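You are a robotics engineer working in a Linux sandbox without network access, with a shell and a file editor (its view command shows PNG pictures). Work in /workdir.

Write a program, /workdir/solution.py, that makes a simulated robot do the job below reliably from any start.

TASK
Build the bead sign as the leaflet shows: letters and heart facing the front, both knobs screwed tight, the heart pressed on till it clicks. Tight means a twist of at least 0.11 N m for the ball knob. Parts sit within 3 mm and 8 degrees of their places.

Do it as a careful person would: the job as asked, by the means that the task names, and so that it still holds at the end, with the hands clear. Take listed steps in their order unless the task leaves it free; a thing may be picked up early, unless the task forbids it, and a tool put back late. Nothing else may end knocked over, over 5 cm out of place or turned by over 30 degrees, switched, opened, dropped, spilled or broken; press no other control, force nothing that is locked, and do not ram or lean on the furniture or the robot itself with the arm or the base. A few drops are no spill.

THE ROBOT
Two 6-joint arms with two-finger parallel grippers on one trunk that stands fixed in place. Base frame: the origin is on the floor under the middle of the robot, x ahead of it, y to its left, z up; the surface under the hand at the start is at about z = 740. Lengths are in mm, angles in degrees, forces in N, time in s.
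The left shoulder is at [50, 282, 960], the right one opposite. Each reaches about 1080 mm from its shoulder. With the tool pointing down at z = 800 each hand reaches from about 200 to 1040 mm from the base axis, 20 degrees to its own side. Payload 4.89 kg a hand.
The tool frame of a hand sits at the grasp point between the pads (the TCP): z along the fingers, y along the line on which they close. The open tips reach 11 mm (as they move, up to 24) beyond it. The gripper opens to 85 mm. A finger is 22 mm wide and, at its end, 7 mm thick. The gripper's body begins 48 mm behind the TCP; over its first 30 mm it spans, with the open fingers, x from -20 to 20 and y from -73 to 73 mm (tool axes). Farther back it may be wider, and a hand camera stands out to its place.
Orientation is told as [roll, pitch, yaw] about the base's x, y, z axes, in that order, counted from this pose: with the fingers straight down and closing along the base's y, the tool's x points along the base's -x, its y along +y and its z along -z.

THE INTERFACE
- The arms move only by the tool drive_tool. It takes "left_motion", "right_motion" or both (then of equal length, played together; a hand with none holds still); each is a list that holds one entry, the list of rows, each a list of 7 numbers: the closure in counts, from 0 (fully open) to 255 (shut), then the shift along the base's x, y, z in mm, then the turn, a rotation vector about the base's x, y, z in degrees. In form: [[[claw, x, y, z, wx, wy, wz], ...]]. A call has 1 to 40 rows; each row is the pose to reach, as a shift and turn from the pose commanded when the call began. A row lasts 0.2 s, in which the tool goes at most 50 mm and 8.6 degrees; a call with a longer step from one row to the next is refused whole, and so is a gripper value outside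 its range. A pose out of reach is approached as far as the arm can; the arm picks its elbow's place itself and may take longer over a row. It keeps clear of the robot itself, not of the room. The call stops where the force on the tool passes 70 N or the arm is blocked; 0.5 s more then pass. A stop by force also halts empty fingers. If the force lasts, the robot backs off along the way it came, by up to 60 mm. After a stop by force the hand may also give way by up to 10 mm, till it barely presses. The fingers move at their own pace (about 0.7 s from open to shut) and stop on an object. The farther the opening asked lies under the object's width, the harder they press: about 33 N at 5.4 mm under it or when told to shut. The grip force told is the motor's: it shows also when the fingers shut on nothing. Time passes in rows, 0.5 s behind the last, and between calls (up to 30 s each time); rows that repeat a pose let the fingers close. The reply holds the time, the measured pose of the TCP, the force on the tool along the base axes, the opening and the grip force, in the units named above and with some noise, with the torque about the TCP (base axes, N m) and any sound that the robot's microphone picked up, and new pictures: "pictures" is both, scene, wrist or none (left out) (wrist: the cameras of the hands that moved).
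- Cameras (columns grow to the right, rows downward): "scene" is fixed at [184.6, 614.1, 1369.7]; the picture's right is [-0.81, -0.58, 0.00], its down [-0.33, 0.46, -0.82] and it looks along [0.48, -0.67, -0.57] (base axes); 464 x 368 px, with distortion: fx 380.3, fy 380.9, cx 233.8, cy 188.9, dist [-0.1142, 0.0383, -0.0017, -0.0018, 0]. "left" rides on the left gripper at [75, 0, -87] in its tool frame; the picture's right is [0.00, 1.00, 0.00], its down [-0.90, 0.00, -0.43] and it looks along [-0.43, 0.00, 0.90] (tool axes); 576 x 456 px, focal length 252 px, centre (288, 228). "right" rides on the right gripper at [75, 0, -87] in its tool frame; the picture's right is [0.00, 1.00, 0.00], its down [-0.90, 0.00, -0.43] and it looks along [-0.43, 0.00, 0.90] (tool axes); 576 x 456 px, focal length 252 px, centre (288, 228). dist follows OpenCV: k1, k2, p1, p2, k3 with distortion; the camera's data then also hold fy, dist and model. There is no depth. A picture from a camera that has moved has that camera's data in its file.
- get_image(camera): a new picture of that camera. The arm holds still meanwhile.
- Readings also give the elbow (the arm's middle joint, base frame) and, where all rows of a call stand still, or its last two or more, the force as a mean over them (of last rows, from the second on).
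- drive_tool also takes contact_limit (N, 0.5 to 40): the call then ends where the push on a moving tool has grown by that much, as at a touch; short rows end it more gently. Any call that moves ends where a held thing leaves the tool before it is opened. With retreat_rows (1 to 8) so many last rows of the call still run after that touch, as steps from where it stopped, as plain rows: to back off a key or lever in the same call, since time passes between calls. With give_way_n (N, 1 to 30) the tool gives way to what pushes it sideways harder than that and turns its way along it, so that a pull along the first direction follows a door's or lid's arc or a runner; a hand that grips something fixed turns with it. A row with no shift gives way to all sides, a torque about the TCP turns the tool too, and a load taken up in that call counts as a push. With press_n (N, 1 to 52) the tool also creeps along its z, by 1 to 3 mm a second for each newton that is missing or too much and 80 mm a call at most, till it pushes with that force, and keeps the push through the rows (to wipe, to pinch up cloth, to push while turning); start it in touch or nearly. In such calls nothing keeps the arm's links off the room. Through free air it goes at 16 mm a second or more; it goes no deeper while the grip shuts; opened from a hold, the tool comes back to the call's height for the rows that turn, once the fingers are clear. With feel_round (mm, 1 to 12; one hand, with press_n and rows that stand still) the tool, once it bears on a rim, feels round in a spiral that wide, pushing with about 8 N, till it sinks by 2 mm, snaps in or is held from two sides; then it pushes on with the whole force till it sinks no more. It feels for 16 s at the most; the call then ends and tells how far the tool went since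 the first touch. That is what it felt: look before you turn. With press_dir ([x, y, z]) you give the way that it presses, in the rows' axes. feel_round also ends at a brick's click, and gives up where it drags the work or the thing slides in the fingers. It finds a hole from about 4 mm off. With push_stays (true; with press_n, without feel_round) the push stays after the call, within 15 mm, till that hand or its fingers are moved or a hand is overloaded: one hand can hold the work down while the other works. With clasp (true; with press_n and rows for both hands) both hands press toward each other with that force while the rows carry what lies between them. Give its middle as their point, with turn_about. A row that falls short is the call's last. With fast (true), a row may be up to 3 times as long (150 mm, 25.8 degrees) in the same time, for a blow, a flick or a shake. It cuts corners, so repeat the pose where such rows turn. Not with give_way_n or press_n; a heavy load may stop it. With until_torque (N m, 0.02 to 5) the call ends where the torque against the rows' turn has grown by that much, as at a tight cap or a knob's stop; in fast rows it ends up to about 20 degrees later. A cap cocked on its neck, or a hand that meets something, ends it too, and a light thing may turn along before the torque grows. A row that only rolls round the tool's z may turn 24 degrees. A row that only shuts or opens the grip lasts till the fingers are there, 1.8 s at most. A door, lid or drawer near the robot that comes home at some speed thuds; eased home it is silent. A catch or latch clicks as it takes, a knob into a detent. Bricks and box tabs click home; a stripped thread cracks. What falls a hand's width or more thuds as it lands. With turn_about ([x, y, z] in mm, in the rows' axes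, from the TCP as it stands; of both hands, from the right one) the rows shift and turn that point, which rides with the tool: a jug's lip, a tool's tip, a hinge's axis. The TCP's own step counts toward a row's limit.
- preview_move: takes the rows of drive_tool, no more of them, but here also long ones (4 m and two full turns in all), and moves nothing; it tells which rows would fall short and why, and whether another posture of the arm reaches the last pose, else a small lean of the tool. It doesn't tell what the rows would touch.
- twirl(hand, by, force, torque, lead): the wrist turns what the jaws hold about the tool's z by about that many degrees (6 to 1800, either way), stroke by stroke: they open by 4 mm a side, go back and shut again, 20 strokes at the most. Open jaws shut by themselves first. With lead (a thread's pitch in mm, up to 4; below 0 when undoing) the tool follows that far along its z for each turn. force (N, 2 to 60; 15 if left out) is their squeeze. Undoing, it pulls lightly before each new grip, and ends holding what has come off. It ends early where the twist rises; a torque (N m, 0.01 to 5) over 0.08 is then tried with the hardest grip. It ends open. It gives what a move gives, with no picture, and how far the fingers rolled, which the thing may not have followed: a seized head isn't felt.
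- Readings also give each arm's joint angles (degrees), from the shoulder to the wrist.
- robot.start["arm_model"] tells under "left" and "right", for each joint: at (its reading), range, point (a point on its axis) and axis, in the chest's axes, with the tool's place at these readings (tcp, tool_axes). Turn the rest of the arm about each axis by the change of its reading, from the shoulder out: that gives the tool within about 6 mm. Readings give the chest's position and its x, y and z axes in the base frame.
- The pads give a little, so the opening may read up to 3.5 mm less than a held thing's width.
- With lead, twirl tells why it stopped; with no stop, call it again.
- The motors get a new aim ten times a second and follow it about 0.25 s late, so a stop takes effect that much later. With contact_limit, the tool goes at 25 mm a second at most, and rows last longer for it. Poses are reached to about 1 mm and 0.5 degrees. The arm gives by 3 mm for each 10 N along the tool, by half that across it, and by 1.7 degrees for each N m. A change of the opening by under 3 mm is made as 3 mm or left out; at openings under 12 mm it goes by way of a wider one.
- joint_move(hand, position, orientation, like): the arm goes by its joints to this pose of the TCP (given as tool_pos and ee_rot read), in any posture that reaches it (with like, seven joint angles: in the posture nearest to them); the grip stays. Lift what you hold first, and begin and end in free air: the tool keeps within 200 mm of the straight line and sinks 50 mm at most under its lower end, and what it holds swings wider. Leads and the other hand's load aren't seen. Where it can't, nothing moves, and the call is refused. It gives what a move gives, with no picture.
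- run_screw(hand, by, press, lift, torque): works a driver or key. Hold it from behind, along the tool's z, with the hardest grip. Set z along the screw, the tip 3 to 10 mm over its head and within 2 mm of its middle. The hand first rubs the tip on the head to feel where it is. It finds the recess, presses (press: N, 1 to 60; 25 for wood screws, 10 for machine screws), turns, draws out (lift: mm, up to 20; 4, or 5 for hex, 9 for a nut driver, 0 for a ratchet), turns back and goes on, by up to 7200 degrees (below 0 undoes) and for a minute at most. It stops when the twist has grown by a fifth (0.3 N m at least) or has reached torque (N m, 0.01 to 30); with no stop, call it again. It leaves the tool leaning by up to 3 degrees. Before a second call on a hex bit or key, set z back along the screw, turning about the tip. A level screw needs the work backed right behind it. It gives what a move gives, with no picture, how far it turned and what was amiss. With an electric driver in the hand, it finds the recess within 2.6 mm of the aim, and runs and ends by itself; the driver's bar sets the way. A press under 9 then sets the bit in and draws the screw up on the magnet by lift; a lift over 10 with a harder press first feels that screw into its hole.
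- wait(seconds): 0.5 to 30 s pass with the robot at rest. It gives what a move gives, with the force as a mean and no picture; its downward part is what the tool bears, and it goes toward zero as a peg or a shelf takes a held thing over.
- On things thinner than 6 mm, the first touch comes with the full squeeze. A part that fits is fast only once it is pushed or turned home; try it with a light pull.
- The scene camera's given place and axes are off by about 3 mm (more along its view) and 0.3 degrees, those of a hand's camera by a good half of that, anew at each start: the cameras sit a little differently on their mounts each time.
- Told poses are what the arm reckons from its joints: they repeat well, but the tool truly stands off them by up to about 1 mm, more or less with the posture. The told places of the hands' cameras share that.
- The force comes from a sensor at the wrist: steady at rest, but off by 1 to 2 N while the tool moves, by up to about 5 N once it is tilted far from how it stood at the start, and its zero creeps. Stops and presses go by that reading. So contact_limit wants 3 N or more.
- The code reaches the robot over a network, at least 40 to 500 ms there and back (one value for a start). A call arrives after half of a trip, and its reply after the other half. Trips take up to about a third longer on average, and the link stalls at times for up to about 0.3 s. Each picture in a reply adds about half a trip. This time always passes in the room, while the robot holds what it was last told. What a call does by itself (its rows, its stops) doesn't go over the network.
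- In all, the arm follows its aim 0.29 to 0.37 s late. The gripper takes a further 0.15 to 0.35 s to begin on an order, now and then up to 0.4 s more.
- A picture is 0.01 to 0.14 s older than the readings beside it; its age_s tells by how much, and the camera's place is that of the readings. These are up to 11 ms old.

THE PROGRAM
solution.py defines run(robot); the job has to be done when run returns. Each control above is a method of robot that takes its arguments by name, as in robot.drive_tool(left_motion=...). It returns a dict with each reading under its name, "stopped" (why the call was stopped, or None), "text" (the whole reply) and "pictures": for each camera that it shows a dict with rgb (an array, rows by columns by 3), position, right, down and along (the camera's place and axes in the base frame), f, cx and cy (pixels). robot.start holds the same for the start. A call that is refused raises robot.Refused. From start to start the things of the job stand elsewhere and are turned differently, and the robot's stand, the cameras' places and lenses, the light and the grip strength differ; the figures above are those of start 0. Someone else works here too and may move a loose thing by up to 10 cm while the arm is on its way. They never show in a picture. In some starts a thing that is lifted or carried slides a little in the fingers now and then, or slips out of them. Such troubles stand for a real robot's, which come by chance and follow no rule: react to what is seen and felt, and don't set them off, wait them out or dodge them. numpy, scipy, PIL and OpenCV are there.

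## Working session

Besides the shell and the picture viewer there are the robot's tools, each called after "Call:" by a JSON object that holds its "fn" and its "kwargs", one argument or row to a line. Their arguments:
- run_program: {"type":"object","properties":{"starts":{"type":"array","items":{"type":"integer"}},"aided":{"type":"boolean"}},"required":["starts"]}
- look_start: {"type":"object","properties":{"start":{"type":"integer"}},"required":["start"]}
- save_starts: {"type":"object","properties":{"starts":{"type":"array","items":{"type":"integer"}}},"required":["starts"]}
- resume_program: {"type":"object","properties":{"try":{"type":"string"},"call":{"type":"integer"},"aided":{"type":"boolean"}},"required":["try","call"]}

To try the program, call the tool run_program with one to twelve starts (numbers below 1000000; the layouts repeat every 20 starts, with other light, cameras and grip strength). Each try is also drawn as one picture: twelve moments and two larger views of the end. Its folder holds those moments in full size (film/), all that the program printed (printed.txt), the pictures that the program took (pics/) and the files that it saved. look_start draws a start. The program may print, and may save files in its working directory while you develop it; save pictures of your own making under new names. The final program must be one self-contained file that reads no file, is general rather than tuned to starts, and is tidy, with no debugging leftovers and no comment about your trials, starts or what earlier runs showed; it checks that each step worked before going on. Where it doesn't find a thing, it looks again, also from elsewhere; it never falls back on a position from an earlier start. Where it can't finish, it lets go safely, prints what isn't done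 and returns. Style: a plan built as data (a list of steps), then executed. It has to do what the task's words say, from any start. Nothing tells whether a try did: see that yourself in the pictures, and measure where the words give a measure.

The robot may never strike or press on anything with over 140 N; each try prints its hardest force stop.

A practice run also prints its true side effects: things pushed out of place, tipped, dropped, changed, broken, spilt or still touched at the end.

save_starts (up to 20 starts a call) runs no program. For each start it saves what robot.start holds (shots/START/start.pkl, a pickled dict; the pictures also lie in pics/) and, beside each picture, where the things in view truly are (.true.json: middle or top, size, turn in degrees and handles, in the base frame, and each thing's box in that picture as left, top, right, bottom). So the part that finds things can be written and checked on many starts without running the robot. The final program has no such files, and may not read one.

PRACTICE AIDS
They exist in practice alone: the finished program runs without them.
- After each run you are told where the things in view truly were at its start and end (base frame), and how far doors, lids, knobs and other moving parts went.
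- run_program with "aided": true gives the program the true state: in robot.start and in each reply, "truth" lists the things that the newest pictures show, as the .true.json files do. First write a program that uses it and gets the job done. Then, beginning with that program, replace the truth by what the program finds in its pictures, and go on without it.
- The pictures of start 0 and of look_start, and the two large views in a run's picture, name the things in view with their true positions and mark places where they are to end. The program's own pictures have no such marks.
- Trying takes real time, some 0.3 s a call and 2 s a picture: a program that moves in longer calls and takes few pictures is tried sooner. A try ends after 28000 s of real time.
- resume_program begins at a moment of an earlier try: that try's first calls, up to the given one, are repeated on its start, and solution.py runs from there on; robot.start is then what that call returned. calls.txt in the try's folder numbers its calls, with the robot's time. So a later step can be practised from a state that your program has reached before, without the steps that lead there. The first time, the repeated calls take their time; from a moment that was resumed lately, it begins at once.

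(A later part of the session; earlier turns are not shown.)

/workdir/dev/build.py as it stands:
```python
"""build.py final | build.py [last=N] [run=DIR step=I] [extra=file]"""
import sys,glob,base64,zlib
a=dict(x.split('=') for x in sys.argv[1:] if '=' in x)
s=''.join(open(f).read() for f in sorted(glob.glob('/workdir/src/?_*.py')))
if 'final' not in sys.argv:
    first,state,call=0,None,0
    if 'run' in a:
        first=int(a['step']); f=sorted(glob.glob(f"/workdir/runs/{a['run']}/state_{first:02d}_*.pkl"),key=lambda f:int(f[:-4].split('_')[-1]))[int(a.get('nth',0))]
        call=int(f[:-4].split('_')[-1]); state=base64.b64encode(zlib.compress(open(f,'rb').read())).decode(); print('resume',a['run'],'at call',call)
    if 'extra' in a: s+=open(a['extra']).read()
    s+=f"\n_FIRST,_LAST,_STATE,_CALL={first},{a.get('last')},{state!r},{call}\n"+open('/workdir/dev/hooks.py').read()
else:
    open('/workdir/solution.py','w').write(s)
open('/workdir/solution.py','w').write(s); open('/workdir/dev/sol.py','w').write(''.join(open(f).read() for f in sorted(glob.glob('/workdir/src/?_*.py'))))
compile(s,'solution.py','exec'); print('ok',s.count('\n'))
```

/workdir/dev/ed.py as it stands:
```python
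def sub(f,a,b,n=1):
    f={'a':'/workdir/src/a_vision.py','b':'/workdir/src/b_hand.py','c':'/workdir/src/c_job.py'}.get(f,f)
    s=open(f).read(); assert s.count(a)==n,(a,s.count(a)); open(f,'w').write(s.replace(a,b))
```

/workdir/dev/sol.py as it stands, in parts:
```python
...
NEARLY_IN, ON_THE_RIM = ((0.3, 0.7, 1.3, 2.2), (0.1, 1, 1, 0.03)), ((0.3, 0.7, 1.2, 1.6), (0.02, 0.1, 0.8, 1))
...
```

```bash
cd /workdir; sed -n 418,425p src/a_vision.py; cat dev/hooks.py; cat dev/lg.sh; nproc
```

```text
        if calibrate:
            camera.mount = mount @ Pose(state[7:10], turn(state[10:13]))
        good = np.vstack(directions)[np.abs(offset - jacobian @ step) < 0.8]
        padding, overall = 15 * np.eye(2), len(good) / np.trace(expected)
        agreeing = float(np.linalg.eigvals(np.linalg.solve(expected + padding, good.T @ good + overall * padding)).real.min())
    return pose, agreeing



# ================= DEV HOOKS (not in the final build)
import pickle as _pk, time as _tm, traceback as _tb, sys as _sys, os as _os
np.set_printoptions(precision=1, suppress=True, linewidth=200)
_LOG = open('log.txt', 'w'); _S = dict(calls=0, n=0, truth={}, clock=0, t0=_tm.process_time())
def L(*a):
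    print(*a, file=_LOG, flush=True)
def _ps(p):
    e = Rotation.from_matrix(p.R).as_euler('xyz', degrees=True); return f'{p.p} r{e}'
def _ts(p):
    e = Rotation.from_matrix(p.R @ DOWN).as_euler('xyz', degrees=True); return f'{p.p} r{e}'
class _Proxy:
    def __init__(s, r): s._r = r; s.start = r.start; s.Refused = r.Refused
    def __getattr__(s, name):
        def call(**kw):
            _S['calls'] += 1
            rep = getattr(s._r, name)(**kw); _S['clock'] = rep.get('clock', _S['clock']); _S['rep'] = rep
            side = kw.get('hand') or ('left' if 'left_motion' in kw else 'right')
            opts = {k: v for k, v in kw.items() if 'motion' not in k}
            rows = kw.get(side + '_motion', [[]])[0]
            extra = [l for l in rep['text'].split('\n') if l and not l.startswith(('clock', 'left_', 'right_', 'chest', 'left joints', 'right joints'))]
            if name == 'preview_move':
                if 'short' in rep['text']: L('   !! PREVIEW', rep['text'][:200])
            elif side + '_tool_pos' in rep:
                L(f"   #{_S['calls']} t{_S['clock']:.0f} {name[:5]} {side[0]} n{len(rows)} {opts or ''} p{np.array(rep[side+'_tool_pos'])} r{np.array(rep[side+'_ee_rot'])} F{np.array(rep[side+'_contact_force'])} Tz{rep[side+'_ft_torque'][2]:.3f} w{rep[side+'_gripper_width']}", ' | '.join(extra)[:400])
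            if rep.get('truth'): _S['tr'] = rep['truth']
            return rep
        return call
_pic = Hand.picture
def _picture(self):
    v = _pic(self); _S['n'] += 1; v.n = _S['n']; rep = _S['rep']
    _pk.dump(dict(pic={k: x for k, x in rep['pictures'][self.side].items()}, tcp=self.pose.p, w=self.width, side=self.side, mount=(self.camera.mount.p, self.camera.mount.R), hue=self.camera.table_hue, truth=rep.get('truth')), open(f'v{v.n:03d}.pkl', 'wb'))
    L(f'   view {v.n}')
    return v
Hand.picture = _picture
_fit = fit; _FITS = []
def fit(views, kind, pose, slack, *a, **kw):
    out, ag = _fit(views, kind, pose, slack, *a, **kw)
    who = _sys._getframe(1).f_code.co_name
    if who not in ('detect', 'match_blob', 'recheck', 'read_round', 'identify', '<listcomp>') and not (who == 'agreement' and slack[0] > 3 and ag < .6) and not (who == 'sight_load' and slack[0] > 3):
        ax = kw.get('axes'); ax = np.eye(3) if ax is None else ax
        L(f'   fit[{who}] {kind} v{getattr(views[-1],"n",0)} ag {ag:.2f} d{np.round((out.p-pose.p)@ax,2).tolist()} w{np.round(turn_vector(out.R@pose.R.T)@ax,2).tolist()} -> {_ps(out)}')
        _FITS.append((getattr(views[-1], 'n', 0), kind, out.p, out.R, who)); _pk.dump(_FITS, open('fits.pkl', 'wb'))
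        if kw.get('calibrate'):
            d = CAMERA_MOUNT.inverse() @ views[0].camera.mount; L('   mount', np.round(d.p, 2).tolist(), np.round(turn_vector(d.R), 2).tolist())
    return out, ag
def _wrap(name, show=None):
    f = getattr(Bench, name)
    def g(self, *a, **k):
        r = f(self, *a, **k)
        L(' ', name, show(self, a, r) if show else '')
        return r
    g.__name__ = name; setattr(Bench, name, g)
_wrap('choose', lambda b, a, r: f'{a[0].kind} {_ps(a[0].pose)} cost {r[0].cost:.1f} {r[0].hand.side} pick {_ts(r[0].pick)} direct {r[1]}')
_wrap('line_up', lambda b, a, r: f'{_ps(r)} held {_ps(a[0].held.pose)}')
_wrap('look', lambda b, a, r: ' '.join(f"{t.kind.replace(' bead','').replace(' block','')}{'+' if t.read else len(t.ways) if t.ways else ''}{'(t%.0f)' % t.pose.tilt if t.pose.tilt > 10 and t.shape is not HEART else ''}" for t in b.loose if t.view is r) + f' /{len(b.loose)}')
_NM={'sign base':'base','top rail':'rail','ball knob':'knob','red letter block':'L block','white letter block':'O block','pink letter block':'V block','grey letter block':'E block','heart topper':'heart'}
def _true(kind, p):
    c = [t for t in _S.get('tr') or [] if _NM.get(t['name'], t['name'].replace(' sign', '')) == kind]
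    return min(c, key=lambda t: np.linalg.norm(t['centre'] - p), default=None)
_sl = Bench.sight_load
def _sight_load(self, hand, view):
    w = view.tool @ hand.held.pose; c = w({'rail': (0, 0, 7), 'heart': (0, 0, -14), 'knob': (0, 0, 1)}.get(hand.held.kind, (0, 0, 0))); t = _true(hand.held.kind, c)
    if t: L(f"   TRUE held {hand.held.kind} d{np.round((t['centre'] - c) @ view.tool.R, 1).tolist()} tilt {t['tilt']} yaw {t['yaw']} w{hand.width}")
    old = hand.held.pose; _sl(self, hand, view); d = apart(old, hand.held.pose)
    if d[0] > 3 or d[1] > 3: L(f'   SLID {hand.held.kind} {hand.held.pose.p - old.p} {turn_vector(hand.held.pose.R @ old.R.T)}'); print('slid', hand.held.kind, np.array(d))
Bench.sight_load = _sight_load
_tap = Bench.tap
def _tp(self, hand, tool, entry, depth):
    r = _tap(self, hand, tool, entry, depth); L(f'   TAP {hand.held.kind} {(hand.pose @ hand.held.pose).p[:2]} sunk {r:.1f}'); _S['taps'] = _S.get('taps', 0) + 1
    return r
Bench.tap = _tp
_si = Setback.__init__
def _sinit(self, *a):
    _si(self, *a); L('!! SETBACK', *a); _S.setdefault('setbacks', []).append(f"#{_S['calls']} {a[0][:70]}")
Setback.__init__ = _sinit
def _dump(b):
    P = lambda p: (p.p, p.R); T = lambda t: t and (t.kind, P(t.pose), t.score, t.read)
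    return dict(hh=b.heart_home, hands={s: (P(h.camera.mount), h.camera.table_hue, h.opening, P(h.aim), T(h.held)) for s, h in b.hands.items()}, room=b.room.height.astype('f2'), base=T(b.base), loose=[T(t) for t in b.loose], built=[T(t) for t in b.built])
def _restore(b, d):
    T = lambda t: t and Thing(t[0], Pose(*t[1]), t[2], read=t[3], ways=[np.eye(3)] if t[3] else None)
    for s, (m, hue, op, aim, held) in d['hands'].items():
        h = b.hands[s]; h.camera.mount = Pose(*m); h.camera.table_hue = hue; h.opening = op; h.aim = Pose(*aim); h.held = T(held)
        if apart(h.aim, h.pose)[0] > 4: h.aim, h.opening = h.pose, round(h.width)
    b.heart_home = d.get('hh', False); b.room.height = d['room'].astype(float); b.base = T(d['base']); b.loose = [T(t) for t in d['loose']]; b.built = [T(t) for t in d['built']]
def _step(i, action):
    def g(b, *a):
        _S['b'] = b
        _pk.dump(_dump(b), open(f"state_{i:02d}_{_S['calls']}.pkl", 'wb'))
        L(f"== step {i} {action.__name__} {a} call {_S['calls']} t{_S['clock']:.0f}")
        return action(b, *a)
    g.__name__ = action.__name__; g.__doc__ = action.__doc__
    return g
_run = run
def run(robot):
    global PLAN
    PLAN = [(_step(i, s[0]), *s[1:]) for i, s in enumerate(PLAN)][_FIRST:_LAST]
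    if _STATE:
        import base64, zlib
        init = Bench.__init__
        def init2(self, r):
            init(self, r); _restore(self, _pk.loads(zlib.decompress(base64.b64decode(_STATE))))
        Bench.__init__ = init2; _S['calls'] = _CALL
    try:
        _run(_Proxy(robot))
    except Exception:
        L(_tb.format_exc()); print(_tb.format_exc()[-300:])
    print('calls', _S['calls'], 'clock', _S['clock'], 'cpu', round(_tm.process_time() - _S['t0']), 'taps', _S.get('taps'))
#!/bin/bash
# lg.sh RUN [pattern] : filtered log
grep -E "${2:-fit|mount|like|==|choose|line_up|contact|!!|twirl|Error|File}" /workdir/runs/$1/log.txt | cut -c1-${3:-190}
2
```

```bash
cd /workdir; cat > /tmp/e.py <<'E'
import sys; sys.path.insert(0,'dev')
from ed import sub
sub('a','''        agreeing = float(np.linalg.eigvals(np.linalg.solve(expected + padding, good.T @ good + overall * padding)).real.min())
''','''        shares = np.linalg.solve(expected + padding, good.T @ good + overall * padding)
        agreeing = float(np.linalg.eigvals(shares).real.min())
''')
sub('c','''            belief = np.prod([np.interp(miss, *(NEARLY_IN if sunk > rim + 1.2 else ON_THE_RIM)) for sunk, miss in taps], 0)
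''','''            belief = np.prod([np.interp(miss, *(NEARLY_IN if sunk > rim + 1.2 else ON_THE_RIM))
                              for sunk, miss in taps], axis=0)
''')
E
python3 /tmp/e.py; python3 dev/build.py; python3 -m pyflakes dev/sol.py 2>&1 | head; cp -r src dev/bak/src_033
```

```text
ok 1824
python3.13: No module named pyflakes
```

Call:
{"fn": "run_program", "kwargs": {
  "starts": [51,30,32,34,35,36,38,20]
}}

```text
start 51: the program ran to its end; ended at 1321 s after 441 calls; force stops 0; side effects: none; picture: runs/033_start51/film.png
truly, at the start (base frame, mm): sign base middle [688.0, 15.0, 814.0], turned -113.0 degrees; red sign bead middle [568.0, -183.0, 751.0], turned 175.0 degrees; beige sign bead middle [705.0, -408.0, 751.0], turned -54.0 degrees; beige sign bead middle [700.0, -183.0, 751.0], turned 24.0 degrees; red sign bead middle [751.0, -241.0, 751.0], turned -95.0 degrees; pink sign bead middle [618.0, -247.0, 751.0], turned -123.0 degrees; white sign bead middle [698.0, -288.0, 751.0], turned -107.0 degrees; white sign bead middle [765.0, -289.0, 751.0], turned -99.0 degrees; pink sign bead middle [661.0, -336.0, 751.0], turned -94.0 degrees; red letter block middle [859.0, 254.0, 761.0], turned -165.0 degrees; white letter block middle [775.0, 304.0, 761.0], turned 20.0 degrees; pink letter block middle [648.0, 338.0, 761.0], turned -110.0 degrees; grey letter block middle [533.0, 153.0, 761.0], turned -170.0 degrees; top rail middle [841.0, 9.0, 754.0], turned 80.0 degrees; ball knob middle [840.0, -238.0, 754.0], turned -109.0 degrees; ball knob middle [848.0, -322.0, 754.0], turned -104.0 degrees
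truly, at the end (base frame, mm): sign base middle [688.0, 15.0, 814.0], turned -113.0 degrees; red sign bead middle [726.0, 106.0, 789.0], turned -126.0 degrees; beige sign bead middle [675.0, -15.0, 789.0], turned -36.0 degrees; beige sign bead middle [701.0, 46.0, 789.0], turned 103.0 degrees; red sign bead middle [649.0, -76.0, 789.0], turned -84.0 degrees; pink sign bead middle [726.0, 106.0, 854.0], turned -116.0 degrees; white sign bead middle [701.0, 45.0, 853.0], turned -100.0 degrees; white sign bead middle [675.0, -16.0, 853.0], turned -92.0 degrees; pink sign bead middle [649.0, -77.0, 854.0], turned -73.0 degrees; red letter block middle [727.0, 106.0, 821.0], turned -112.0 degrees; white letter block middle [700.0, 45.0, 821.0], turned -113.0 degrees; pink letter block middle [675.0, -15.0, 821.0], turned -113.0 degrees; grey letter block middle [650.0, -76.0, 821.0], turned -113.0 degrees; top rail middle [687.0, 15.0, 879.0], turned 67.0 degrees; ball knob middle [726.0, 106.0, 893.0], turned -30.0 degrees; ball knob middle [649.0, -76.0, 893.0], turned -103.0 degrees
Setback: the fingers missed the O block
The sign is built.
calls 441 clock 1321.3 cpu 53 taps 29

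start 30: the program ran to its end; ended at 1224 s after 424 calls; force stops 0; side effects: none; picture: runs/033_start30/film.png
truly, at the start (base frame, mm): sign base middle [733.0, -27.0, 814.0], turned -88.0 degrees; red sign bead middle [560.0, -246.0, 751.0], turned -149.0 degrees; beige sign bead middle [567.0, -378.0, 751.0], turned -107.0 degrees; beige sign bead middle [760.0, -233.0, 751.0], turned -167.0 degrees; red sign bead middle [695.0, -333.0, 751.0], turned -69.0 degrees; pink sign bead middle [666.0, -397.0, 751.0], turned -124.0 degrees; white sign bead middle [647.0, -241.0, 751.0], turned -72.0 degrees; white sign bead middle [819.0, -331.0, 751.0], turned -65.0 degrees; pink sign bead middle [569.0, -302.0, 751.0], turned -2.0 degrees; red letter block middle [613.0, 157.0, 761.0], turned 107.0 degrees; white letter block middle [849.0, -16.0, 761.0], turned -104.0 degrees; pink letter block middle [835.0, 109.0, 761.0], turned -132.0 degrees; grey letter block middle [806.0, 199.0, 761.0], turned -3.0 degrees; top rail middle [583.0, -87.0, 754.0], turned -61.0 degrees; ball knob middle [874.0, -214.0, 754.0], turned 171.0 degrees; ball knob middle [887.0, -292.0, 754.0], turned -95.0 degrees
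truly, at the end (base frame, mm): sign base middle [732.0, -28.0, 814.0], turned -88.0 degrees; red sign bead middle [729.0, 71.0, 789.0], turned -26.0 degrees; beige sign bead middle [733.0, -61.0, 789.0], turned 4.0 degrees; beige sign bead middle [732.0, 5.0, 789.0], turned -137.0 degrees; red sign bead middle [735.0, -127.0, 789.0], turned 19.0 degrees; pink sign bead middle [735.0, -127.0, 854.0], turned -17.0 degrees; white sign bead middle [732.0, 5.0, 853.0], turned -41.0 degrees; white sign bead middle [733.0, -61.0, 853.0], turned 27.0 degrees; pink sign bead middle [730.0, 71.0, 854.0], turned 89.0 degrees; red letter block middle [730.0, 72.0, 821.0], turned -89.0 degrees; white letter block middle [731.0, 5.0, 821.0], turned -88.0 degrees; pink letter block middle [734.0, -60.0, 821.0], turned -88.0 degrees; grey letter block middle [735.0, -127.0, 821.0], turned -89.0 degrees; top rail middle [732.0, -28.0, 879.0], turned -88.0 degrees; ball knob middle [730.0, 71.0, 893.0], turned 22.0 degrees; ball knob middle [735.0, -127.0, 893.0], turned -57.0 degrees
The sign is built.
calls 424 clock 1224.1 cpu 47 taps 28

start 32: the program ran to its end; ended at 1081 s after 399 calls; force stops 0; side effects: none; picture: runs/033_start32/film.png
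truly, at the start (base frame, mm): sign base middle [689.0, -47.0, 814.0], turned -101.0 degrees; red sign bead middle [571.0, -232.0, 751.0], turned -116.0 degrees; beige sign bead middle [638.0, -419.0, 751.0], turned -100.0 degrees; beige sign bead middle [821.0, -132.0, 751.0], turned -89.0 degrees; red sign bead middle [651.0, -292.0, 751.0], turned -92.0 degrees; pink sign bead middle [591.0, -392.0, 751.0], turned -81.0 degrees; white sign bead middle [703.0, -256.0, 751.0], turned -67.0 degrees; white sign bead middle [816.0, -304.0, 751.0], turned -70.0 degrees; pink sign bead middle [645.0, -358.0, 751.0], turned -33.0 degrees; red letter block middle [738.0, 252.0, 761.0], turned 19.0 degrees; white letter block middle [767.0, 340.0, 761.0], turned 177.0 degrees; pink letter block middle [543.0, 331.0, 761.0], turned 160.0 degrees; grey letter block middle [502.0, 148.0, 761.0], turned 21.0 degrees; top rail middle [569.0, -57.0, 754.0], turned 97.0 degrees; ball knob middle [865.0, -241.0, 754.0], turned -90.0 degrees; ball knob middle [738.0, -381.0, 754.0], turned -120.0 degrees
truly, at the end (base frame, mm): sign base middle [689.0, -47.0, 814.0], turned -101.0 degrees; red sign bead middle [707.0, 51.0, 789.0], turned -47.0 degrees; beige sign bead middle [682.0, -80.0, 789.0], turned 1.0 degrees; beige sign bead middle [695.0, -15.0, 789.0], turned -50.0 degrees; red sign bead middle [670.0, -144.0, 789.0], turned -68.0 degrees; pink sign bead middle [670.0, -145.0, 854.0], turned 13.0 degrees; white sign bead middle [694.0, -15.0, 854.0], turned -33.0 degrees; white sign bead middle [682.0, -80.0, 854.0], turned -51.0 degrees; pink sign bead middle [707.0, 49.0, 854.0], turned 46.0 degrees; red letter block middle [707.0, 50.0, 821.0], turned -100.0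 degrees; white letter block middle [694.0, -15.0, 821.0], turned -101.0 degrees; pink letter block middle [683.0, -80.0, 821.0], turned -101.0 degrees; grey letter block middle [670.0, -145.0, 821.0], turned -101.0 degrees; top rail middle [688.0, -48.0, 879.0], turned 79.0 degrees; ball knob middle [707.0, 50.0, 893.0], turned -89.0 degrees; ball knob middle [670.0, -144.0, 893.0], turned -18.0 degrees
The sign is built.
calls 399 clock 1081.2 cpu 46 taps 26

start 34: the program ran to its end; ended at 1343 s after 513 calls; force stops 0; side effects: none; picture: runs/033_start34/film.png
truly, at the start (base frame, mm): sign base middle [667.0, -88.0, 814.0], turned -98.0 degrees; red sign bead middle [582.0, -294.0, 751.0], turned -91.0 degrees; beige sign bead middle [767.0, -349.0, 751.0], turned 24.0 degrees; beige sign bead middle [782.0, -286.0, 751.0], turned -103.0 degrees; red sign bead middle [693.0, -302.0, 751.0], turned 79.0 degrees; pink sign bead middle [675.0, -433.0, 751.0], turned 43.0 degrees; white sign bead middle [629.0, -326.0, 751.0], turned -96.0 degrees; white sign bead middle [681.0, -379.0, 751.0], turned -75.0 degrees; pink sign bead middle [575.0, -341.0, 751.0], turned -87.0 degrees; red letter block middle [480.0, -35.0, 761.0], turned 84.0 degrees; white letter block middle [692.0, 157.0, 761.0], turned 94.0 degrees; pink letter block middle [680.0, 238.0, 761.0], turned 99.0 degrees; grey letter block middle [548.0, 257.0, 761.0], turned -137.0 degrees; top rail middle [504.0, -278.0, 754.0], turned 91.0 degrees; ball knob middle [833.0, -217.0, 754.0], turned -122.0 degrees; ball knob middle [757.0, -433.0, 754.0], turned -112.0 degrees
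truly, at the end (base frame, mm): sign base middle [666.0, -88.0, 814.0], turned -98.0 degrees; red sign bead middle [653.0, -187.0, 789.0], turned -40.0 degrees; beige sign bead middle [662.0, -121.0, 789.0], turned 65.0 degrees; beige sign bead middle [671.0, -56.0, 789.0], turned -88.0 degrees; red sign bead middle [679.0, 10.0, 789.0], turned 162.0 degrees; pink sign bead middle [652.0, -187.0, 854.0], turned -157.0 degrees; white sign bead middle [670.0, -56.0, 853.0], turned -61.0 degrees; white sign bead middle [662.0, -121.0, 853.0], turned 39.0 degrees; pink sign bead middle [680.0, 9.0, 854.0], turned -40.0 degrees; red letter block middle [680.0, 10.0, 821.0], turned -97.0 degrees; white letter block middle [671.0, -56.0, 821.0], turned -97.0 degrees; pink letter block middle [662.0, -121.0, 821.0], turned -99.0 degrees; grey letter block middle [653.0, -187.0, 821.0], turned -98.0 degrees; top rail middle [666.0, -88.0, 879.0], turned 82.0 degrees; ball knob middle [679.0, 10.0, 893.0], turned -61.0 degrees; ball knob middle [653.0, -187.0, 893.0], turned -9.0 degrees
slid pink bead [ 5.8 21.2]
Setback: the pink bead would not go on
Setback: the pink bead would not go on
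slid pink bead [2.3 9.6]
The sign is built.
calls 513 clock 1343.3 cpu 54 taps 48

start 35: the program ran to its end; ended at 1296 s after 402 calls; force stops 0; side effects: none; picture: runs/033_start35/film.png
truly, at the start (base frame, mm): sign base middle [736.0, -88.0, 814.0], turned -82.0 degrees; red sign bead middle [555.0, -230.0, 751.0], turned -68.0 degrees; beige sign bead middle [737.0, -419.0, 751.0], turned 35.0 degrees; beige sign bead middle [735.0, -313.0, 751.0], turned -111.0 degrees; red sign bead middle [631.0, -274.0, 751.0], turned -61.0 degrees; pink sign bead middle [522.0, -409.0, 751.0], turned -107.0 degrees; white sign bead middle [789.0, -309.0, 751.0], turned -126.0 degrees; white sign bead middle [672.0, -342.0, 751.0], turned -65.0 degrees; pink sign bead middle [557.0, -306.0, 751.0], turned -102.0 degrees; red letter block middle [529.0, -22.0, 761.0], turned -18.0 degrees; white letter block middle [549.0, 113.0, 761.0], turned -24.0 degrees; pink letter block middle [579.0, 301.0, 761.0], turned -46.0 degrees; grey letter block middle [629.0, 127.0, 761.0], turned -64.0 degrees; top rail middle [618.0, -81.0, 754.0], turned -85.0 degrees; ball knob middle [843.0, -323.0, 754.0], turned -82.0 degrees; ball knob middle [808.0, -376.0, 754.0], turned -69.0 degrees
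truly, at the end (base frame, mm): sign base middle [736.0, -87.0, 814.0], turned -82.0 degrees; red sign bead middle [750.0, -186.0, 789.0], turned -139.0 degrees; beige sign bead middle [740.0, -120.0, 789.0], turned 145.0 degrees; beige sign bead middle [731.0, -55.0, 789.0], turned -4.0 degrees; red sign bead middle [722.0, 11.0, 789.0], turned 45.0 degrees; pink sign bead middle [750.0, -185.0, 854.0], turned -174.0 degrees; white sign bead middle [731.0, -55.0, 853.0], turned -27.0 degrees; white sign bead middle [740.0, -121.0, 853.0], turned 33.0 degrees; pink sign bead middle [722.0, 10.0, 854.0], turned -4.0 degrees; red letter block middle [722.0, 11.0, 821.0], turned -82.0 degrees; white letter block middle [731.0, -55.0, 821.0], turned -82.0 degrees; pink letter block middle [741.0, -121.0, 821.0], turned -82.0 degrees; grey letter block middle [750.0, -185.0, 821.0], turned -82.0 degrees; top rail middle [736.0, -87.0, 879.0], turned 98.0 degrees; ball knob middle [722.0, 10.0, 893.0], turned 1.0 degrees; ball knob middle [750.0, -185.0, 893.0], turned -127.0 degrees
The sign is built.
calls 402 clock 1295.3 cpu 48 taps 20

start 36: the program ran to its end; ended at 1369 s after 565 calls; force stops 0; side effects: none; picture: runs/033_start36/film.png
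truly, at the start (base frame, mm): sign base middle [656.0, 25.0, 814.0], turned 95.0 degrees; red sign bead middle [469.0, -151.0, 751.0], turned -83.0 degrees; beige sign bead middle [743.0, -388.0, 751.0], turned -112.0 degrees; beige sign bead middle [716.0, -238.0, 751.0], turned 92.0 degrees; red sign bead middle [523.0, -214.0, 751.0], turned 60.0 degrees; pink sign bead middle [580.0, -350.0, 751.0], turned -114.0 degrees; white sign bead middle [596.0, -220.0, 751.0], turned -119.0 degrees; white sign bead middle [682.0, -289.0, 751.0], turned -104.0 degrees; pink sign bead middle [661.0, -355.0, 751.0], turned 52.0 degrees; red letter block middle [789.0, -6.0, 761.0], turned -73.0 degrees; white letter block middle [780.0, 330.0, 761.0], turned -89.0 degrees; pink letter block middle [644.0, 381.0, 761.0], turned -23.0 degrees; grey letter block middle [723.0, 247.0, 761.0], turned -104.0 degrees; top rail middle [516.0, 3.0, 754.0], turned -113.0 degrees; ball knob middle [674.0, -171.0, 754.0], turned 42.0 degrees; ball knob middle [841.0, -316.0, 754.0], turned -91.0 degrees
truly, at the end (base frame, mm): sign base middle [655.0, 24.0, 814.0], turned 95.0 degrees; red sign bead middle [662.0, -74.0, 789.0], turned -27.0 degrees; beige sign bead middle [652.0, 57.0, 789.0], turned -9.0 degrees; beige sign bead middle [658.0, -9.0, 789.0], turned -168.0 degrees; red sign bead middle [647.0, 122.0, 789.0], turned 88.0 degrees; pink sign bead middle [647.0, 123.0, 854.0], turned -20.0 degrees; white sign bead middle [658.0, -9.0, 853.0], turned -84.0 degrees; white sign bead middle [652.0, 58.0, 853.0], turned 0.0 degrees; pink sign bead middle [663.0, -75.0, 854.0], turned 145.0 degrees; red letter block middle [663.0, -74.0, 821.0], turned 94.0 degrees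; white letter block middle [658.0, -9.0, 821.0], turned 95.0 degrees; pink letter block middle [652.0, 57.0, 821.0], turned 95.0 degrees; grey letter block middle [647.0, 123.0, 821.0], turned 95.0 degrees; top rail middle [656.0, 24.0, 879.0], turned -85.0 degrees; ball knob middle [663.0, -74.0, 893.0], turned 62.0 degrees; ball knob middle [647.0, 123.0, 893.0], turned -48.0 degrees
Setback: the O block would not go on
Setback: the O block would not go on
Setback: the O block would not go on
slid rail [3.4 0.7]
The sign is built.
calls 565 clock 1368.5 cpu 57 taps 62

start 38: the program ran to its end; ended at 1219 s after 461 calls; force stops 0; side effects: none; picture: runs/033_start38/film.png
truly, at the start (base frame, mm): sign base middle [647.0, -104.0, 814.0], turned -83.0 degrees; red sign bead middle [516.0, -285.0, 751.0], turned -84.0 degrees; beige sign bead middle [624.0, -516.0, 751.0], turned -86.0 degrees; beige sign bead middle [669.0, -289.0, 751.0], turned -83.0 degrees; red sign bead middle [599.0, -398.0, 751.0], turned -103.0 degrees; pink sign bead middle [545.0, -472.0, 751.0], turned -74.0 degrees; white sign bead middle [577.0, -300.0, 751.0], turned -105.0 degrees; white sign bead middle [824.0, -400.0, 751.0], turned 114.0 degrees; pink sign bead middle [544.0, -366.0, 751.0], turned -139.0 degrees; red letter block middle [527.0, 115.0, 761.0], turned -126.0 degrees; white letter block middle [759.0, -57.0, 761.0], turned -107.0 degrees; pink letter block middle [790.0, 249.0, 761.0], turned 80.0 degrees; grey letter block middle [690.0, 225.0, 761.0], turned -145.0 degrees; top rail middle [507.0, -94.0, 754.0], turned 110.0 degrees; ball knob middle [778.0, -249.0, 754.0], turned -84.0 degrees; ball knob middle [769.0,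 -336.0, 754.0], turned -68.0 degrees
truly, at the end (base frame, mm): sign base middle [646.0, -105.0, 814.0], turned -83.0 degrees; red sign bead middle [633.0, -6.0, 789.0], turned 20.0 degrees; beige sign bead middle [650.0, -137.0, 789.0], turned 21.0 degrees; beige sign bead middle [641.0, -72.0, 789.0], turned -72.0 degrees; red sign bead middle [659.0, -203.0, 789.0], turned 13.0 degrees; pink sign bead middle [659.0, -203.0, 854.0], turned 53.0 degrees; white sign bead middle [643.0, -72.0, 853.0], turned -8.0 degrees; white sign bead middle [651.0, -138.0, 853.0], turned -149.0 degrees; pink sign bead middle [634.0, -7.0, 854.0], turned -27.0 degrees; red letter block middle [634.0, -6.0, 821.0], turned -83.0 degrees; white letter block middle [642.0, -72.0, 821.0], turned -83.0 degrees; pink letter block middle [651.0, -138.0, 821.0], turned -83.0 degrees; grey letter block middle [659.0, -203.0, 821.0], turned -83.0 degrees; top rail middle [646.0, -105.0, 879.0], turned 97.0 degrees; ball knob middle [634.0, -6.0, 893.0], turned -27.0 degrees; ball knob middle [659.0, -203.0, 893.0], turned 52.0 degrees
Setback: the fingers missed the beige bead
Setback: the base is not where it was
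The sign is built.
calls 461 clock 1218.5 cpu 50 taps 24

start 20: the program ran to its end; ended at 1532 s after 584 calls; force stops 0; side effects: none; picture: runs/033_start20/film.png
truly, at the start (base frame, mm): sign base middle [659.0, -60.0, 814.0], turned -90.0 degrees; red sign bead middle [572.0, -257.0, 751.0], turned -72.0 degrees; beige sign bead middle [644.0, -390.0, 751.0], turned -125.0 degrees; beige sign bead middle [766.0, -271.0, 751.0], turned -108.0 degrees; red sign bead middle [568.0, -182.0, 751.0], turned -107.0 degrees; pink sign bead middle [488.0, -371.0, 751.0], turned -81.0 degrees; white sign bead middle [645.0, -249.0, 751.0], turned -95.0 degrees; white sign bead middle [683.0, -332.0, 751.0], turned -73.0 degrees; pink sign bead middle [575.0, -316.0, 751.0], turned -127.0 degrees; red letter block middle [512.0, 55.0, 761.0], turned 169.0 degrees; white letter block middle [782.0, -72.0, 761.0], turned 121.0 degrees; pink letter block middle [528.0, 236.0, 761.0], turned 140.0 degrees; grey letter block middle [831.0, 256.0, 761.0], turned -133.0 degrees; top rail middle [517.0, -175.0, 754.0], turned 88.0 degrees; ball knob middle [771.0, -192.0, 754.0], turned -107.0 degrees; ball knob middle [803.0, -330.0, 754.0], turned -159.0 degrees
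truly, at the end (base frame, mm): sign base middle [659.0, -61.0, 814.0], turned -90.0 degrees; red sign bead middle [659.0, -161.0, 789.0], turned 12.0 degrees; beige sign bead middle [659.0, -94.0, 789.0], turned -30.0 degrees; beige sign bead middle [659.0, -29.0, 789.0], turned -13.0 degrees; red sign bead middle [659.0, 38.0, 789.0], turned -34.0 degrees; pink sign bead middle [658.0, -161.0, 854.0], turned 24.0 degrees; white sign bead middle [659.0, -29.0, 853.0], turned -95.0 degrees; white sign bead middle [659.0, -94.0, 853.0], turned 17.0 degrees; pink sign bead middle [659.0, 37.0, 854.0], turned -37.0 degrees; red letter block middle [659.0, 38.0, 821.0], turned -90.0 degrees; white letter block middle [659.0, -28.0, 821.0], turned -90.0 degrees; pink letter block middle [659.0, -94.0, 821.0], turned -91.0 degrees; grey letter block middle [659.0, -160.0, 821.0], turned -90.0 degrees; top rail middle [659.0, -61.0, 879.0], turned 90.0 degrees; ball knob middle [659.0, 38.0, 893.0], turned 124.0 degrees; ball knob middle [659.0, -160.0, 893.0], turned -87.0 degrees
slid red bead [ 1.6 11.3]
slid E block [3.9 0.6]
Setback: the knob slipped out of the fingers
solution.py:1767: UserWarning: Gimbal lock detected. Setting third angle to zero since it is not possible to uniquely determine all angles.
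  L(' ', name, show(self, a, r) if show else '')
The sign is built.
calls 584 clock 1531.5 cpu 92 taps 31
```

```bash
cd /workdir; for s in 51 30 32 34 35 36 38 20; do echo "== $s"; grep -E "snap|click|crack|thud|torque asked|is_on\] heart" runs/033_start$s/log.txt | sed -E 's/ p\[.*w[0-9.]+ / /' | cut -c1-220; done
```

```text
== 51
   #373 t1016 twirl r n0 {'hand': 'right', 'by': 1440, 'torque': 0.2, 'lead': 1.0} fingers rolled: 181.0 | strokes: 4 | stopped: the twist at the wrist rose to the torque asked for
   #401 t1220 twirl r n0 {'hand': 'right', 'by': 1440, 'torque': 0.2, 'lead': 1.0} fingers rolled: 130.0 | strokes: 3 | stopped: the twist at the wrist rose to the torque asked for
   #437 t1311 drive l n8 {'contact_limit': 6} heard: snap | stopped in row 8 (left hand): the force on the tool changed by as much as was asked; the commanded pose now lies on the row's line, as far along as the tool got
   fit[is_on] heart v76 ag 0.96 d[-0.1, -0.0, 0.23] w[0.05, -0.0, 0.66] -> [688.4  15.7 921.2] r[  0.    0.  -22.2]
== 30
   #361 t942 twirl r n0 {'hand': 'right', 'by': 1440, 'torque': 0.2, 'lead': 1.0} fingers rolled: 361.0 | strokes: 5 | stopped: the twist at the wrist rose to the torque asked for
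   #388 t1146 twirl r n0 {'hand': 'right', 'by': 1440, 'torque': 0.2, 'lead': 1.0} fingers rolled: 126.0 | strokes: 3 | stopped: the twist at the wrist rose to the torque asked for
   fit[is_on] heart v73 ag 0.98 d[-0.41, -1.78, 1.15] w[-0.0, -0.01, 1.22] -> [731.5 -28.  922.1] r[-0. -0.  3.]
   #422 t1218 drive l n5 {'press_n': 15} heard: snap
== 32
   #340 t820 twirl r n0 {'hand': 'right', 'by': 1440, 'torque': 0.2, 'lead': 1.0} fingers rolled: 128.0 | strokes: 3 | stopped: the twist at the wrist rose to the torque asked for
   #368 t1020 twirl r n0 {'hand': 'right', 'by': 1440, 'torque': 0.2, 'lead': 1.0} fingers rolled: 128.0 | strokes: 3 | stopped: the twist at the wrist rose to the torque asked for
   fit[is_on] heart v70 ag 0.95 d[-1.52, -1.55, 1.29] w[-0.15, 0.04, -0.8] -> [687.3 -47.9 922.3] r[ -0.2   0.  -11.6]
   #397 t1076 drive l n5 {'press_n': 15} heard: snap
== 34
   #453 t1061 twirl r n0 {'hand': 'right', 'by': 1440, 'torque': 0.2, 'lead': 1.0} fingers rolled: 127.0 | strokes: 3 | stopped: the twist at the wrist rose to the torque asked for
   #481 t1270 twirl r n0 {'hand': 'right', 'by': 1440, 'torque': 0.2, 'lead': 1.0} fingers rolled: 132.0 | strokes: 3 | stopped: the twist at the wrist rose to the torque asked for
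   fit[is_on] heart v79 ag 0.95 d[-0.04, 0.22, 1.22] w[0.0, 0.01, -0.44] -> [666.2 -88.2 922.2] r[ 0.   0.  -8.2]
   #511 t1337 drive l n5 {'press_n': 15} heard: snap
== 35
   #342 t998 twirl r n0 {'hand': 'right', 'by': 1440, 'torque': 0.2, 'lead': 1.0} fingers rolled: 128.0 | strokes: 3 | stopped: the twist at the wrist rose to the torque asked for
   #369 t1212 twirl r n0 {'hand': 'right', 'by': 1440, 'torque': 0.2, 'lead': 1.0} fingers rolled: 304.0 | strokes: 4 | stopped: the twist at the wrist rose to the torque asked for
   fit[is_on] heart v72 ag 0.76 d[0.02, 0.16, 1.65] w[-0.04, 0.02, -1.84] -> [735.3 -87.5 922.6] r[-0.   0.   6.4]
   #400 t1289 drive r n5 {'press_n': 15} heard: snap
== 36
   #499 t1091 twirl r n0 {'hand': 'right', 'by': 1440, 'torque': 0.2, 'lead': 1.0} fingers rolled: 127.0 | strokes: 3 | stopped: the twist at the wrist rose to the torque asked for
   #534 t1306 twirl r n0 {'hand': 'right', 'by': 1440, 'torque': 0.2, 'lead': 1.0} fingers rolled: 127.0 | strokes: 3 | stopped: the twist at the wrist rose to the torque asked for
   fit[is_on] heart v82 ag 0.96 d[-0.17, 0.24, 0.96] w[0.03, -0.0, -0.27] -> [655.6  24.2 922. ] r[  -0.     0.  -176.1]
   #563 t1363 drive l n5 {'press_n': 15} heard: snap
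== 38
   #400 t954 twirl r n0 {'hand': 'right', 'by': 1440, 'torque': 0.2, 'lead': 1.0} fingers rolled: 128.0 | strokes: 3 | stopped: the twist at the wrist rose to the torque asked for
   #428 t1152 twirl r n0 {'hand': 'right', 'by': 1440, 'torque': 0.2, 'lead': 1.0} fingers rolled: 128.0 | strokes: 3 | stopped: the twist at the wrist rose to the torque asked for
   fit[is_on] heart v78 ag 0.89 d[-0.87, 0.8, 0.8] w[-0.14, 0.14, 0.54] -> [ 646.3 -104.5  921.8] r[-0.1  0.2  7.5]
   #459 t1214 drive r n5 {'press_n': 15} heard: snap
== 20
   #494 t1199 twirl r n0 {'hand': 'right', 'by': 1440, 'torque': 0.2, 'lead': 1.0} fingers rolled: 128.0 | strokes: 3 | stopped: the twist at the wrist rose to the torque asked for
   #537 t1430 twirl r n0 {'hand': 'right', 'by': 1440, 'torque': 0.2, 'lead': 1.0} fingers rolled: 128.0 | strokes: 3 | stopped: the twist at the wrist rose to the torque asked for
   fit[is_on] heart v96 ag 0.97 d[-0.33, -1.24, 1.8] w[0.0, -0.01, 1.19] -> [658.4 -61.4 922.8] r[ 0.  -0.   1.1]
   #582 t1526 drive r n5 {'press_n': 15} heard: snap
```

```bash
cd /workdir; awk '/== step 9 /,/== step 10 /' runs/033_start36/log.txt | grep -E "fit|==|choose|line_up|TAP|!!|view|look" | cut -c1-200 | head -120
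```

```text
== step 9 thread (Seat(kind='O block', x=-33.0, z=60.0, tip=139.0, yaw=0.0),) call 145 t304
  choose O block [784.4 332.  760.9] r[  0.    0.  -88.8] cost 1.6 left pick [784.4 332.  786.3] r[ 0.   0.  91.2] direct True
   view 35
  look heart O+ E+ V+ /11
  choose O block [780.4 330.4 760.9] r[ -0.    0.  -88.4] cost 0.7 left pick [780.4 330.4 786.2] r[ 0.   0.  91.6] direct True
   view 36
   fit[sight_load] O block v36 ag 0.86 d[2.24, -0.24, 1.51] w[-0.1, 0.78, 0.09] -> [660.9 -24.2 931.3] r[-0.1 -0.9 94.4]
   fit[sight_base] base v36 ag 0.74 d[0.24, 1.8, -0.05] w[-0.01, 0.06, 0.41] -> [655.3  24.2 740. ] r[-0.   0.1 94.9]
  line_up [658.1  -8.5 821. ] r[ 0.   0.  94.9] held [ 2.2 -0.2 27.1] r[179.9   0.8   0.1]
   TAP O block [658.   -6.9] sunk -0.6
   TAP O block [658.4  -9.6] sunk -2.9
   TAP O block [657.5  -8.5] sunk -2.8
   TAP O block [658.9  -8.8] sunk -2.9
   TAP O block [658.   -7.2] sunk -0.7
   TAP O block [658.8  -7. ] sunk -1.1
   TAP O block [658.2  -6.6] sunk -0.4
   TAP O block [658.3  -7.1] sunk -0.7
   TAP O block [658.1  -6.7] sunk -0.4
   TAP O block [658.   -6.9] sunk -0.7
   TAP O block [658.   -8.3] sunk -2.8
   TAP O block [658.5  -7.1] sunk -1.3
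   TAP O block [657.4  -6.9] sunk -0.1
   TAP O block [657.6  -6.8] sunk -0.4
!! SETBACK the O block would not go on
   view 37
  look pink+ pink+ knob white+ knob white heart E+ V+ rail /10
   fit[agreement] base v37 ag 0.88 d[-0.11, 0.76, -0.66] w[0.01, 0.01, 0.01] -> [655.2  25.  739.3] r[ 0.  -0.  94.9]
== step 9 thread (Seat(kind='O block', x=-33.0, z=60.0, tip=139.0, yaw=0.0),) call 205 t400
   view 38
   fit[sight_load] O block v38 ag 0.90 d[-0.6, 0.0, 1.07] w[0.03, 0.09, -0.09] -> [660.  -27.9 932.7] r[ 0.1 -0.2 95.1]
   fit[sight_base] base v38 ag 0.88 d[0.06, 0.24, -0.06] w[-0.01, 0.01, -0.02] -> [655.1  24.2 739.9] r[-0.   0.  94.9]
  line_up [657.9  -8.6 820.9] r[ 0.   0.  94.9] held [ 1.6 -0.2 28.2] r[179.9   0.9   0. ]
   TAP O block [657.9  -7.2] sunk 0.6
   TAP O block [657.7  -9. ] sunk -1.8
   TAP O block [658.1  -7. ] sunk 1.4
   TAP O block [658.5  -7.5] sunk 0.3
   TAP O block [658.5  -7.9] sunk 0.3
   TAP O block [657.4  -7.4] sunk 0.4
   TAP O block [658.2  -7.1] sunk 0.7
   TAP O block [657.6  -8.1] sunk -0.5
   TAP O block [658.4  -7.5] sunk 0.3
   TAP O block [658.5  -7.3] sunk 0.6
   TAP O block [658.8  -7.5] sunk 0.3
   TAP O block [658.5  -7.6] sunk 0.5
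   TAP O block [658.7  -9. ] sunk -1.7
   TAP O block [657.8  -7.1] sunk 1.7
!! SETBACK the O block would not go on
   view 39
  look heart E+ rail O6 /11
   view 40
  look pink+ pink+ knob white+ knob white heart E+ V+ rail O4 /11
   fit[agreement] base v40 ag 0.89 d[0.14, 0.6, -0.69] w[0.01, 0.0, 0.01] -> [655.2  24.8 739.3] r[ 0.  -0.  94.9]
== step 9 thread (Seat(kind='O block', x=-33.0, z=60.0, tip=139.0, yaw=0.0),) call 262 t484
   view 41
  look knob white+ knob white heart E+ /11
   fit[is_on] O block v41 ag 0.13 d[0.83, 0.48, -0.41] w[0.03, -0.23, -9.56] -> [658.7  -8.2 820.6] r[-0.2 -0.  85.3]
   view 42
  look pink+ white+ knob white O4 rail /11
   fit[is_on] O block v42 ag 0.13 d[1.06, -0.12, 0.35] w[-0.0, 0.13, -13.38] -> [658.9  -8.8 821.4] r[ 0.1  0.  81.5]
   view 43
  look heart E+ V+ O+ rail /11
  choose O block [522.5 219.8 761. ] r[ -0.    0.  110.1] cost 0.9 left pick [522.5 219.8 786.3] r[  0.    0.  -69.9] direct True
   view 44
  look heart E+ O+ /11
  choose O block [522.4 220.1 761. ] r[ -0.   0. 110.] cost 0.5 left pick [522.4 220.1 786.3] r[  0.   0. -70.] direct True
   view 45
   fit[sight_load] O block v45 ag 0.83 d[1.13, -0.24, 0.86] w[-0.07, 0.57, 0.16] -> [658.8 -25.6 932.3] r[ 0.  -0.6 94.9]
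   fit[sight_base] base v45 ag 0.95 d[0.04, -0.2, -0.1] w[0.01, 0.01, 0.02] -> [655.3  24.3 739.9] r[ 0.   0.  94.9]
  line_up [658.1  -8.6 820.9] r[ 0.   0.  94.9] held [ 1.1 -0.2 26.5] r[179.9   0.6   0.2]
   TAP O block [658.1  -7.8] sunk 2.2
   TAP O block [658.2  -8. ] sunk 1.7
   TAP O block [657.5 -10. ] sunk -1.1
   TAP O block [658.3  -8.2] sunk 1.4
   TAP O block [658.6  -7.9] sunk 2.3
   TAP O block [658.4  -8.1] sunk 1.8
   TAP O block [658.7  -8.1] sunk 2.0
   TAP O block [658.3  -8. ] sunk 2.0
   TAP O block [657.8  -8.4] sunk 1.1
   TAP O block [658.4  -7.8] sunk 2.4
   TAP O block [658.5  -8. ] sunk 1.5
   TAP O block [658.6  -8.6] sunk 0.9
   TAP O block [658.1  -8.2] sunk 1.5
   TAP O block [658.4  -8.2] sunk 1.5
!! SETBACK the O block would not go on
   view 46
  look pink+ pink+ knob white+ knob white heart E+ V+ rail /10
   fit[agreement] base v46 ag 0.83 d[-0.29, 0.58, -0.94] w[0.0, 0.02, 0.0] -> [655.   24.9 739.1] r[ 0.  -0.  94.9]
== step 9 thread (Seat(kind='O block', x=-33.0, z=60.0, tip=139.0, yaw=0.0),) call 333 t609
   view 47
   fit[sight_load] O block v47 ag 0.85 d[-0.17, 0.04, 0.49] w[0.09, -0.97, -0.33] -> [660.3 -27.2 932.9] r[-0.   0.9 95.4]
   fit[sight_base] base v47 ag 0.88 d[0.02, -0.15, -0.07] w[-0.01, 0.0, 0.01] -> [655.4  24.3 739.9] r[-0.   0.  94.9]
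  line_up [658.2  -8.6 820.9] r[ 0.   0.  94.9] held [ 1.  -0.2 27. ] r[-180.    -0.4   -0.2]
   TAP O block [658.7  -8.4] sunk 13.4
   view 48
  look pink+ pink+ white+ knob white rail /10
   fit[is_on] O block v48 ag 0.97 d[0.09, 0.51, 3.95] w[-0.48, -0.03, -0.07] -> [658.3  -8.  825. ] r[ 0.   0.5 94.8]
== step 10 thread (Seat(kind='V block', x=33.0, z=60.0, tip=139.0, yaw=0.0),) call 342 t629
```

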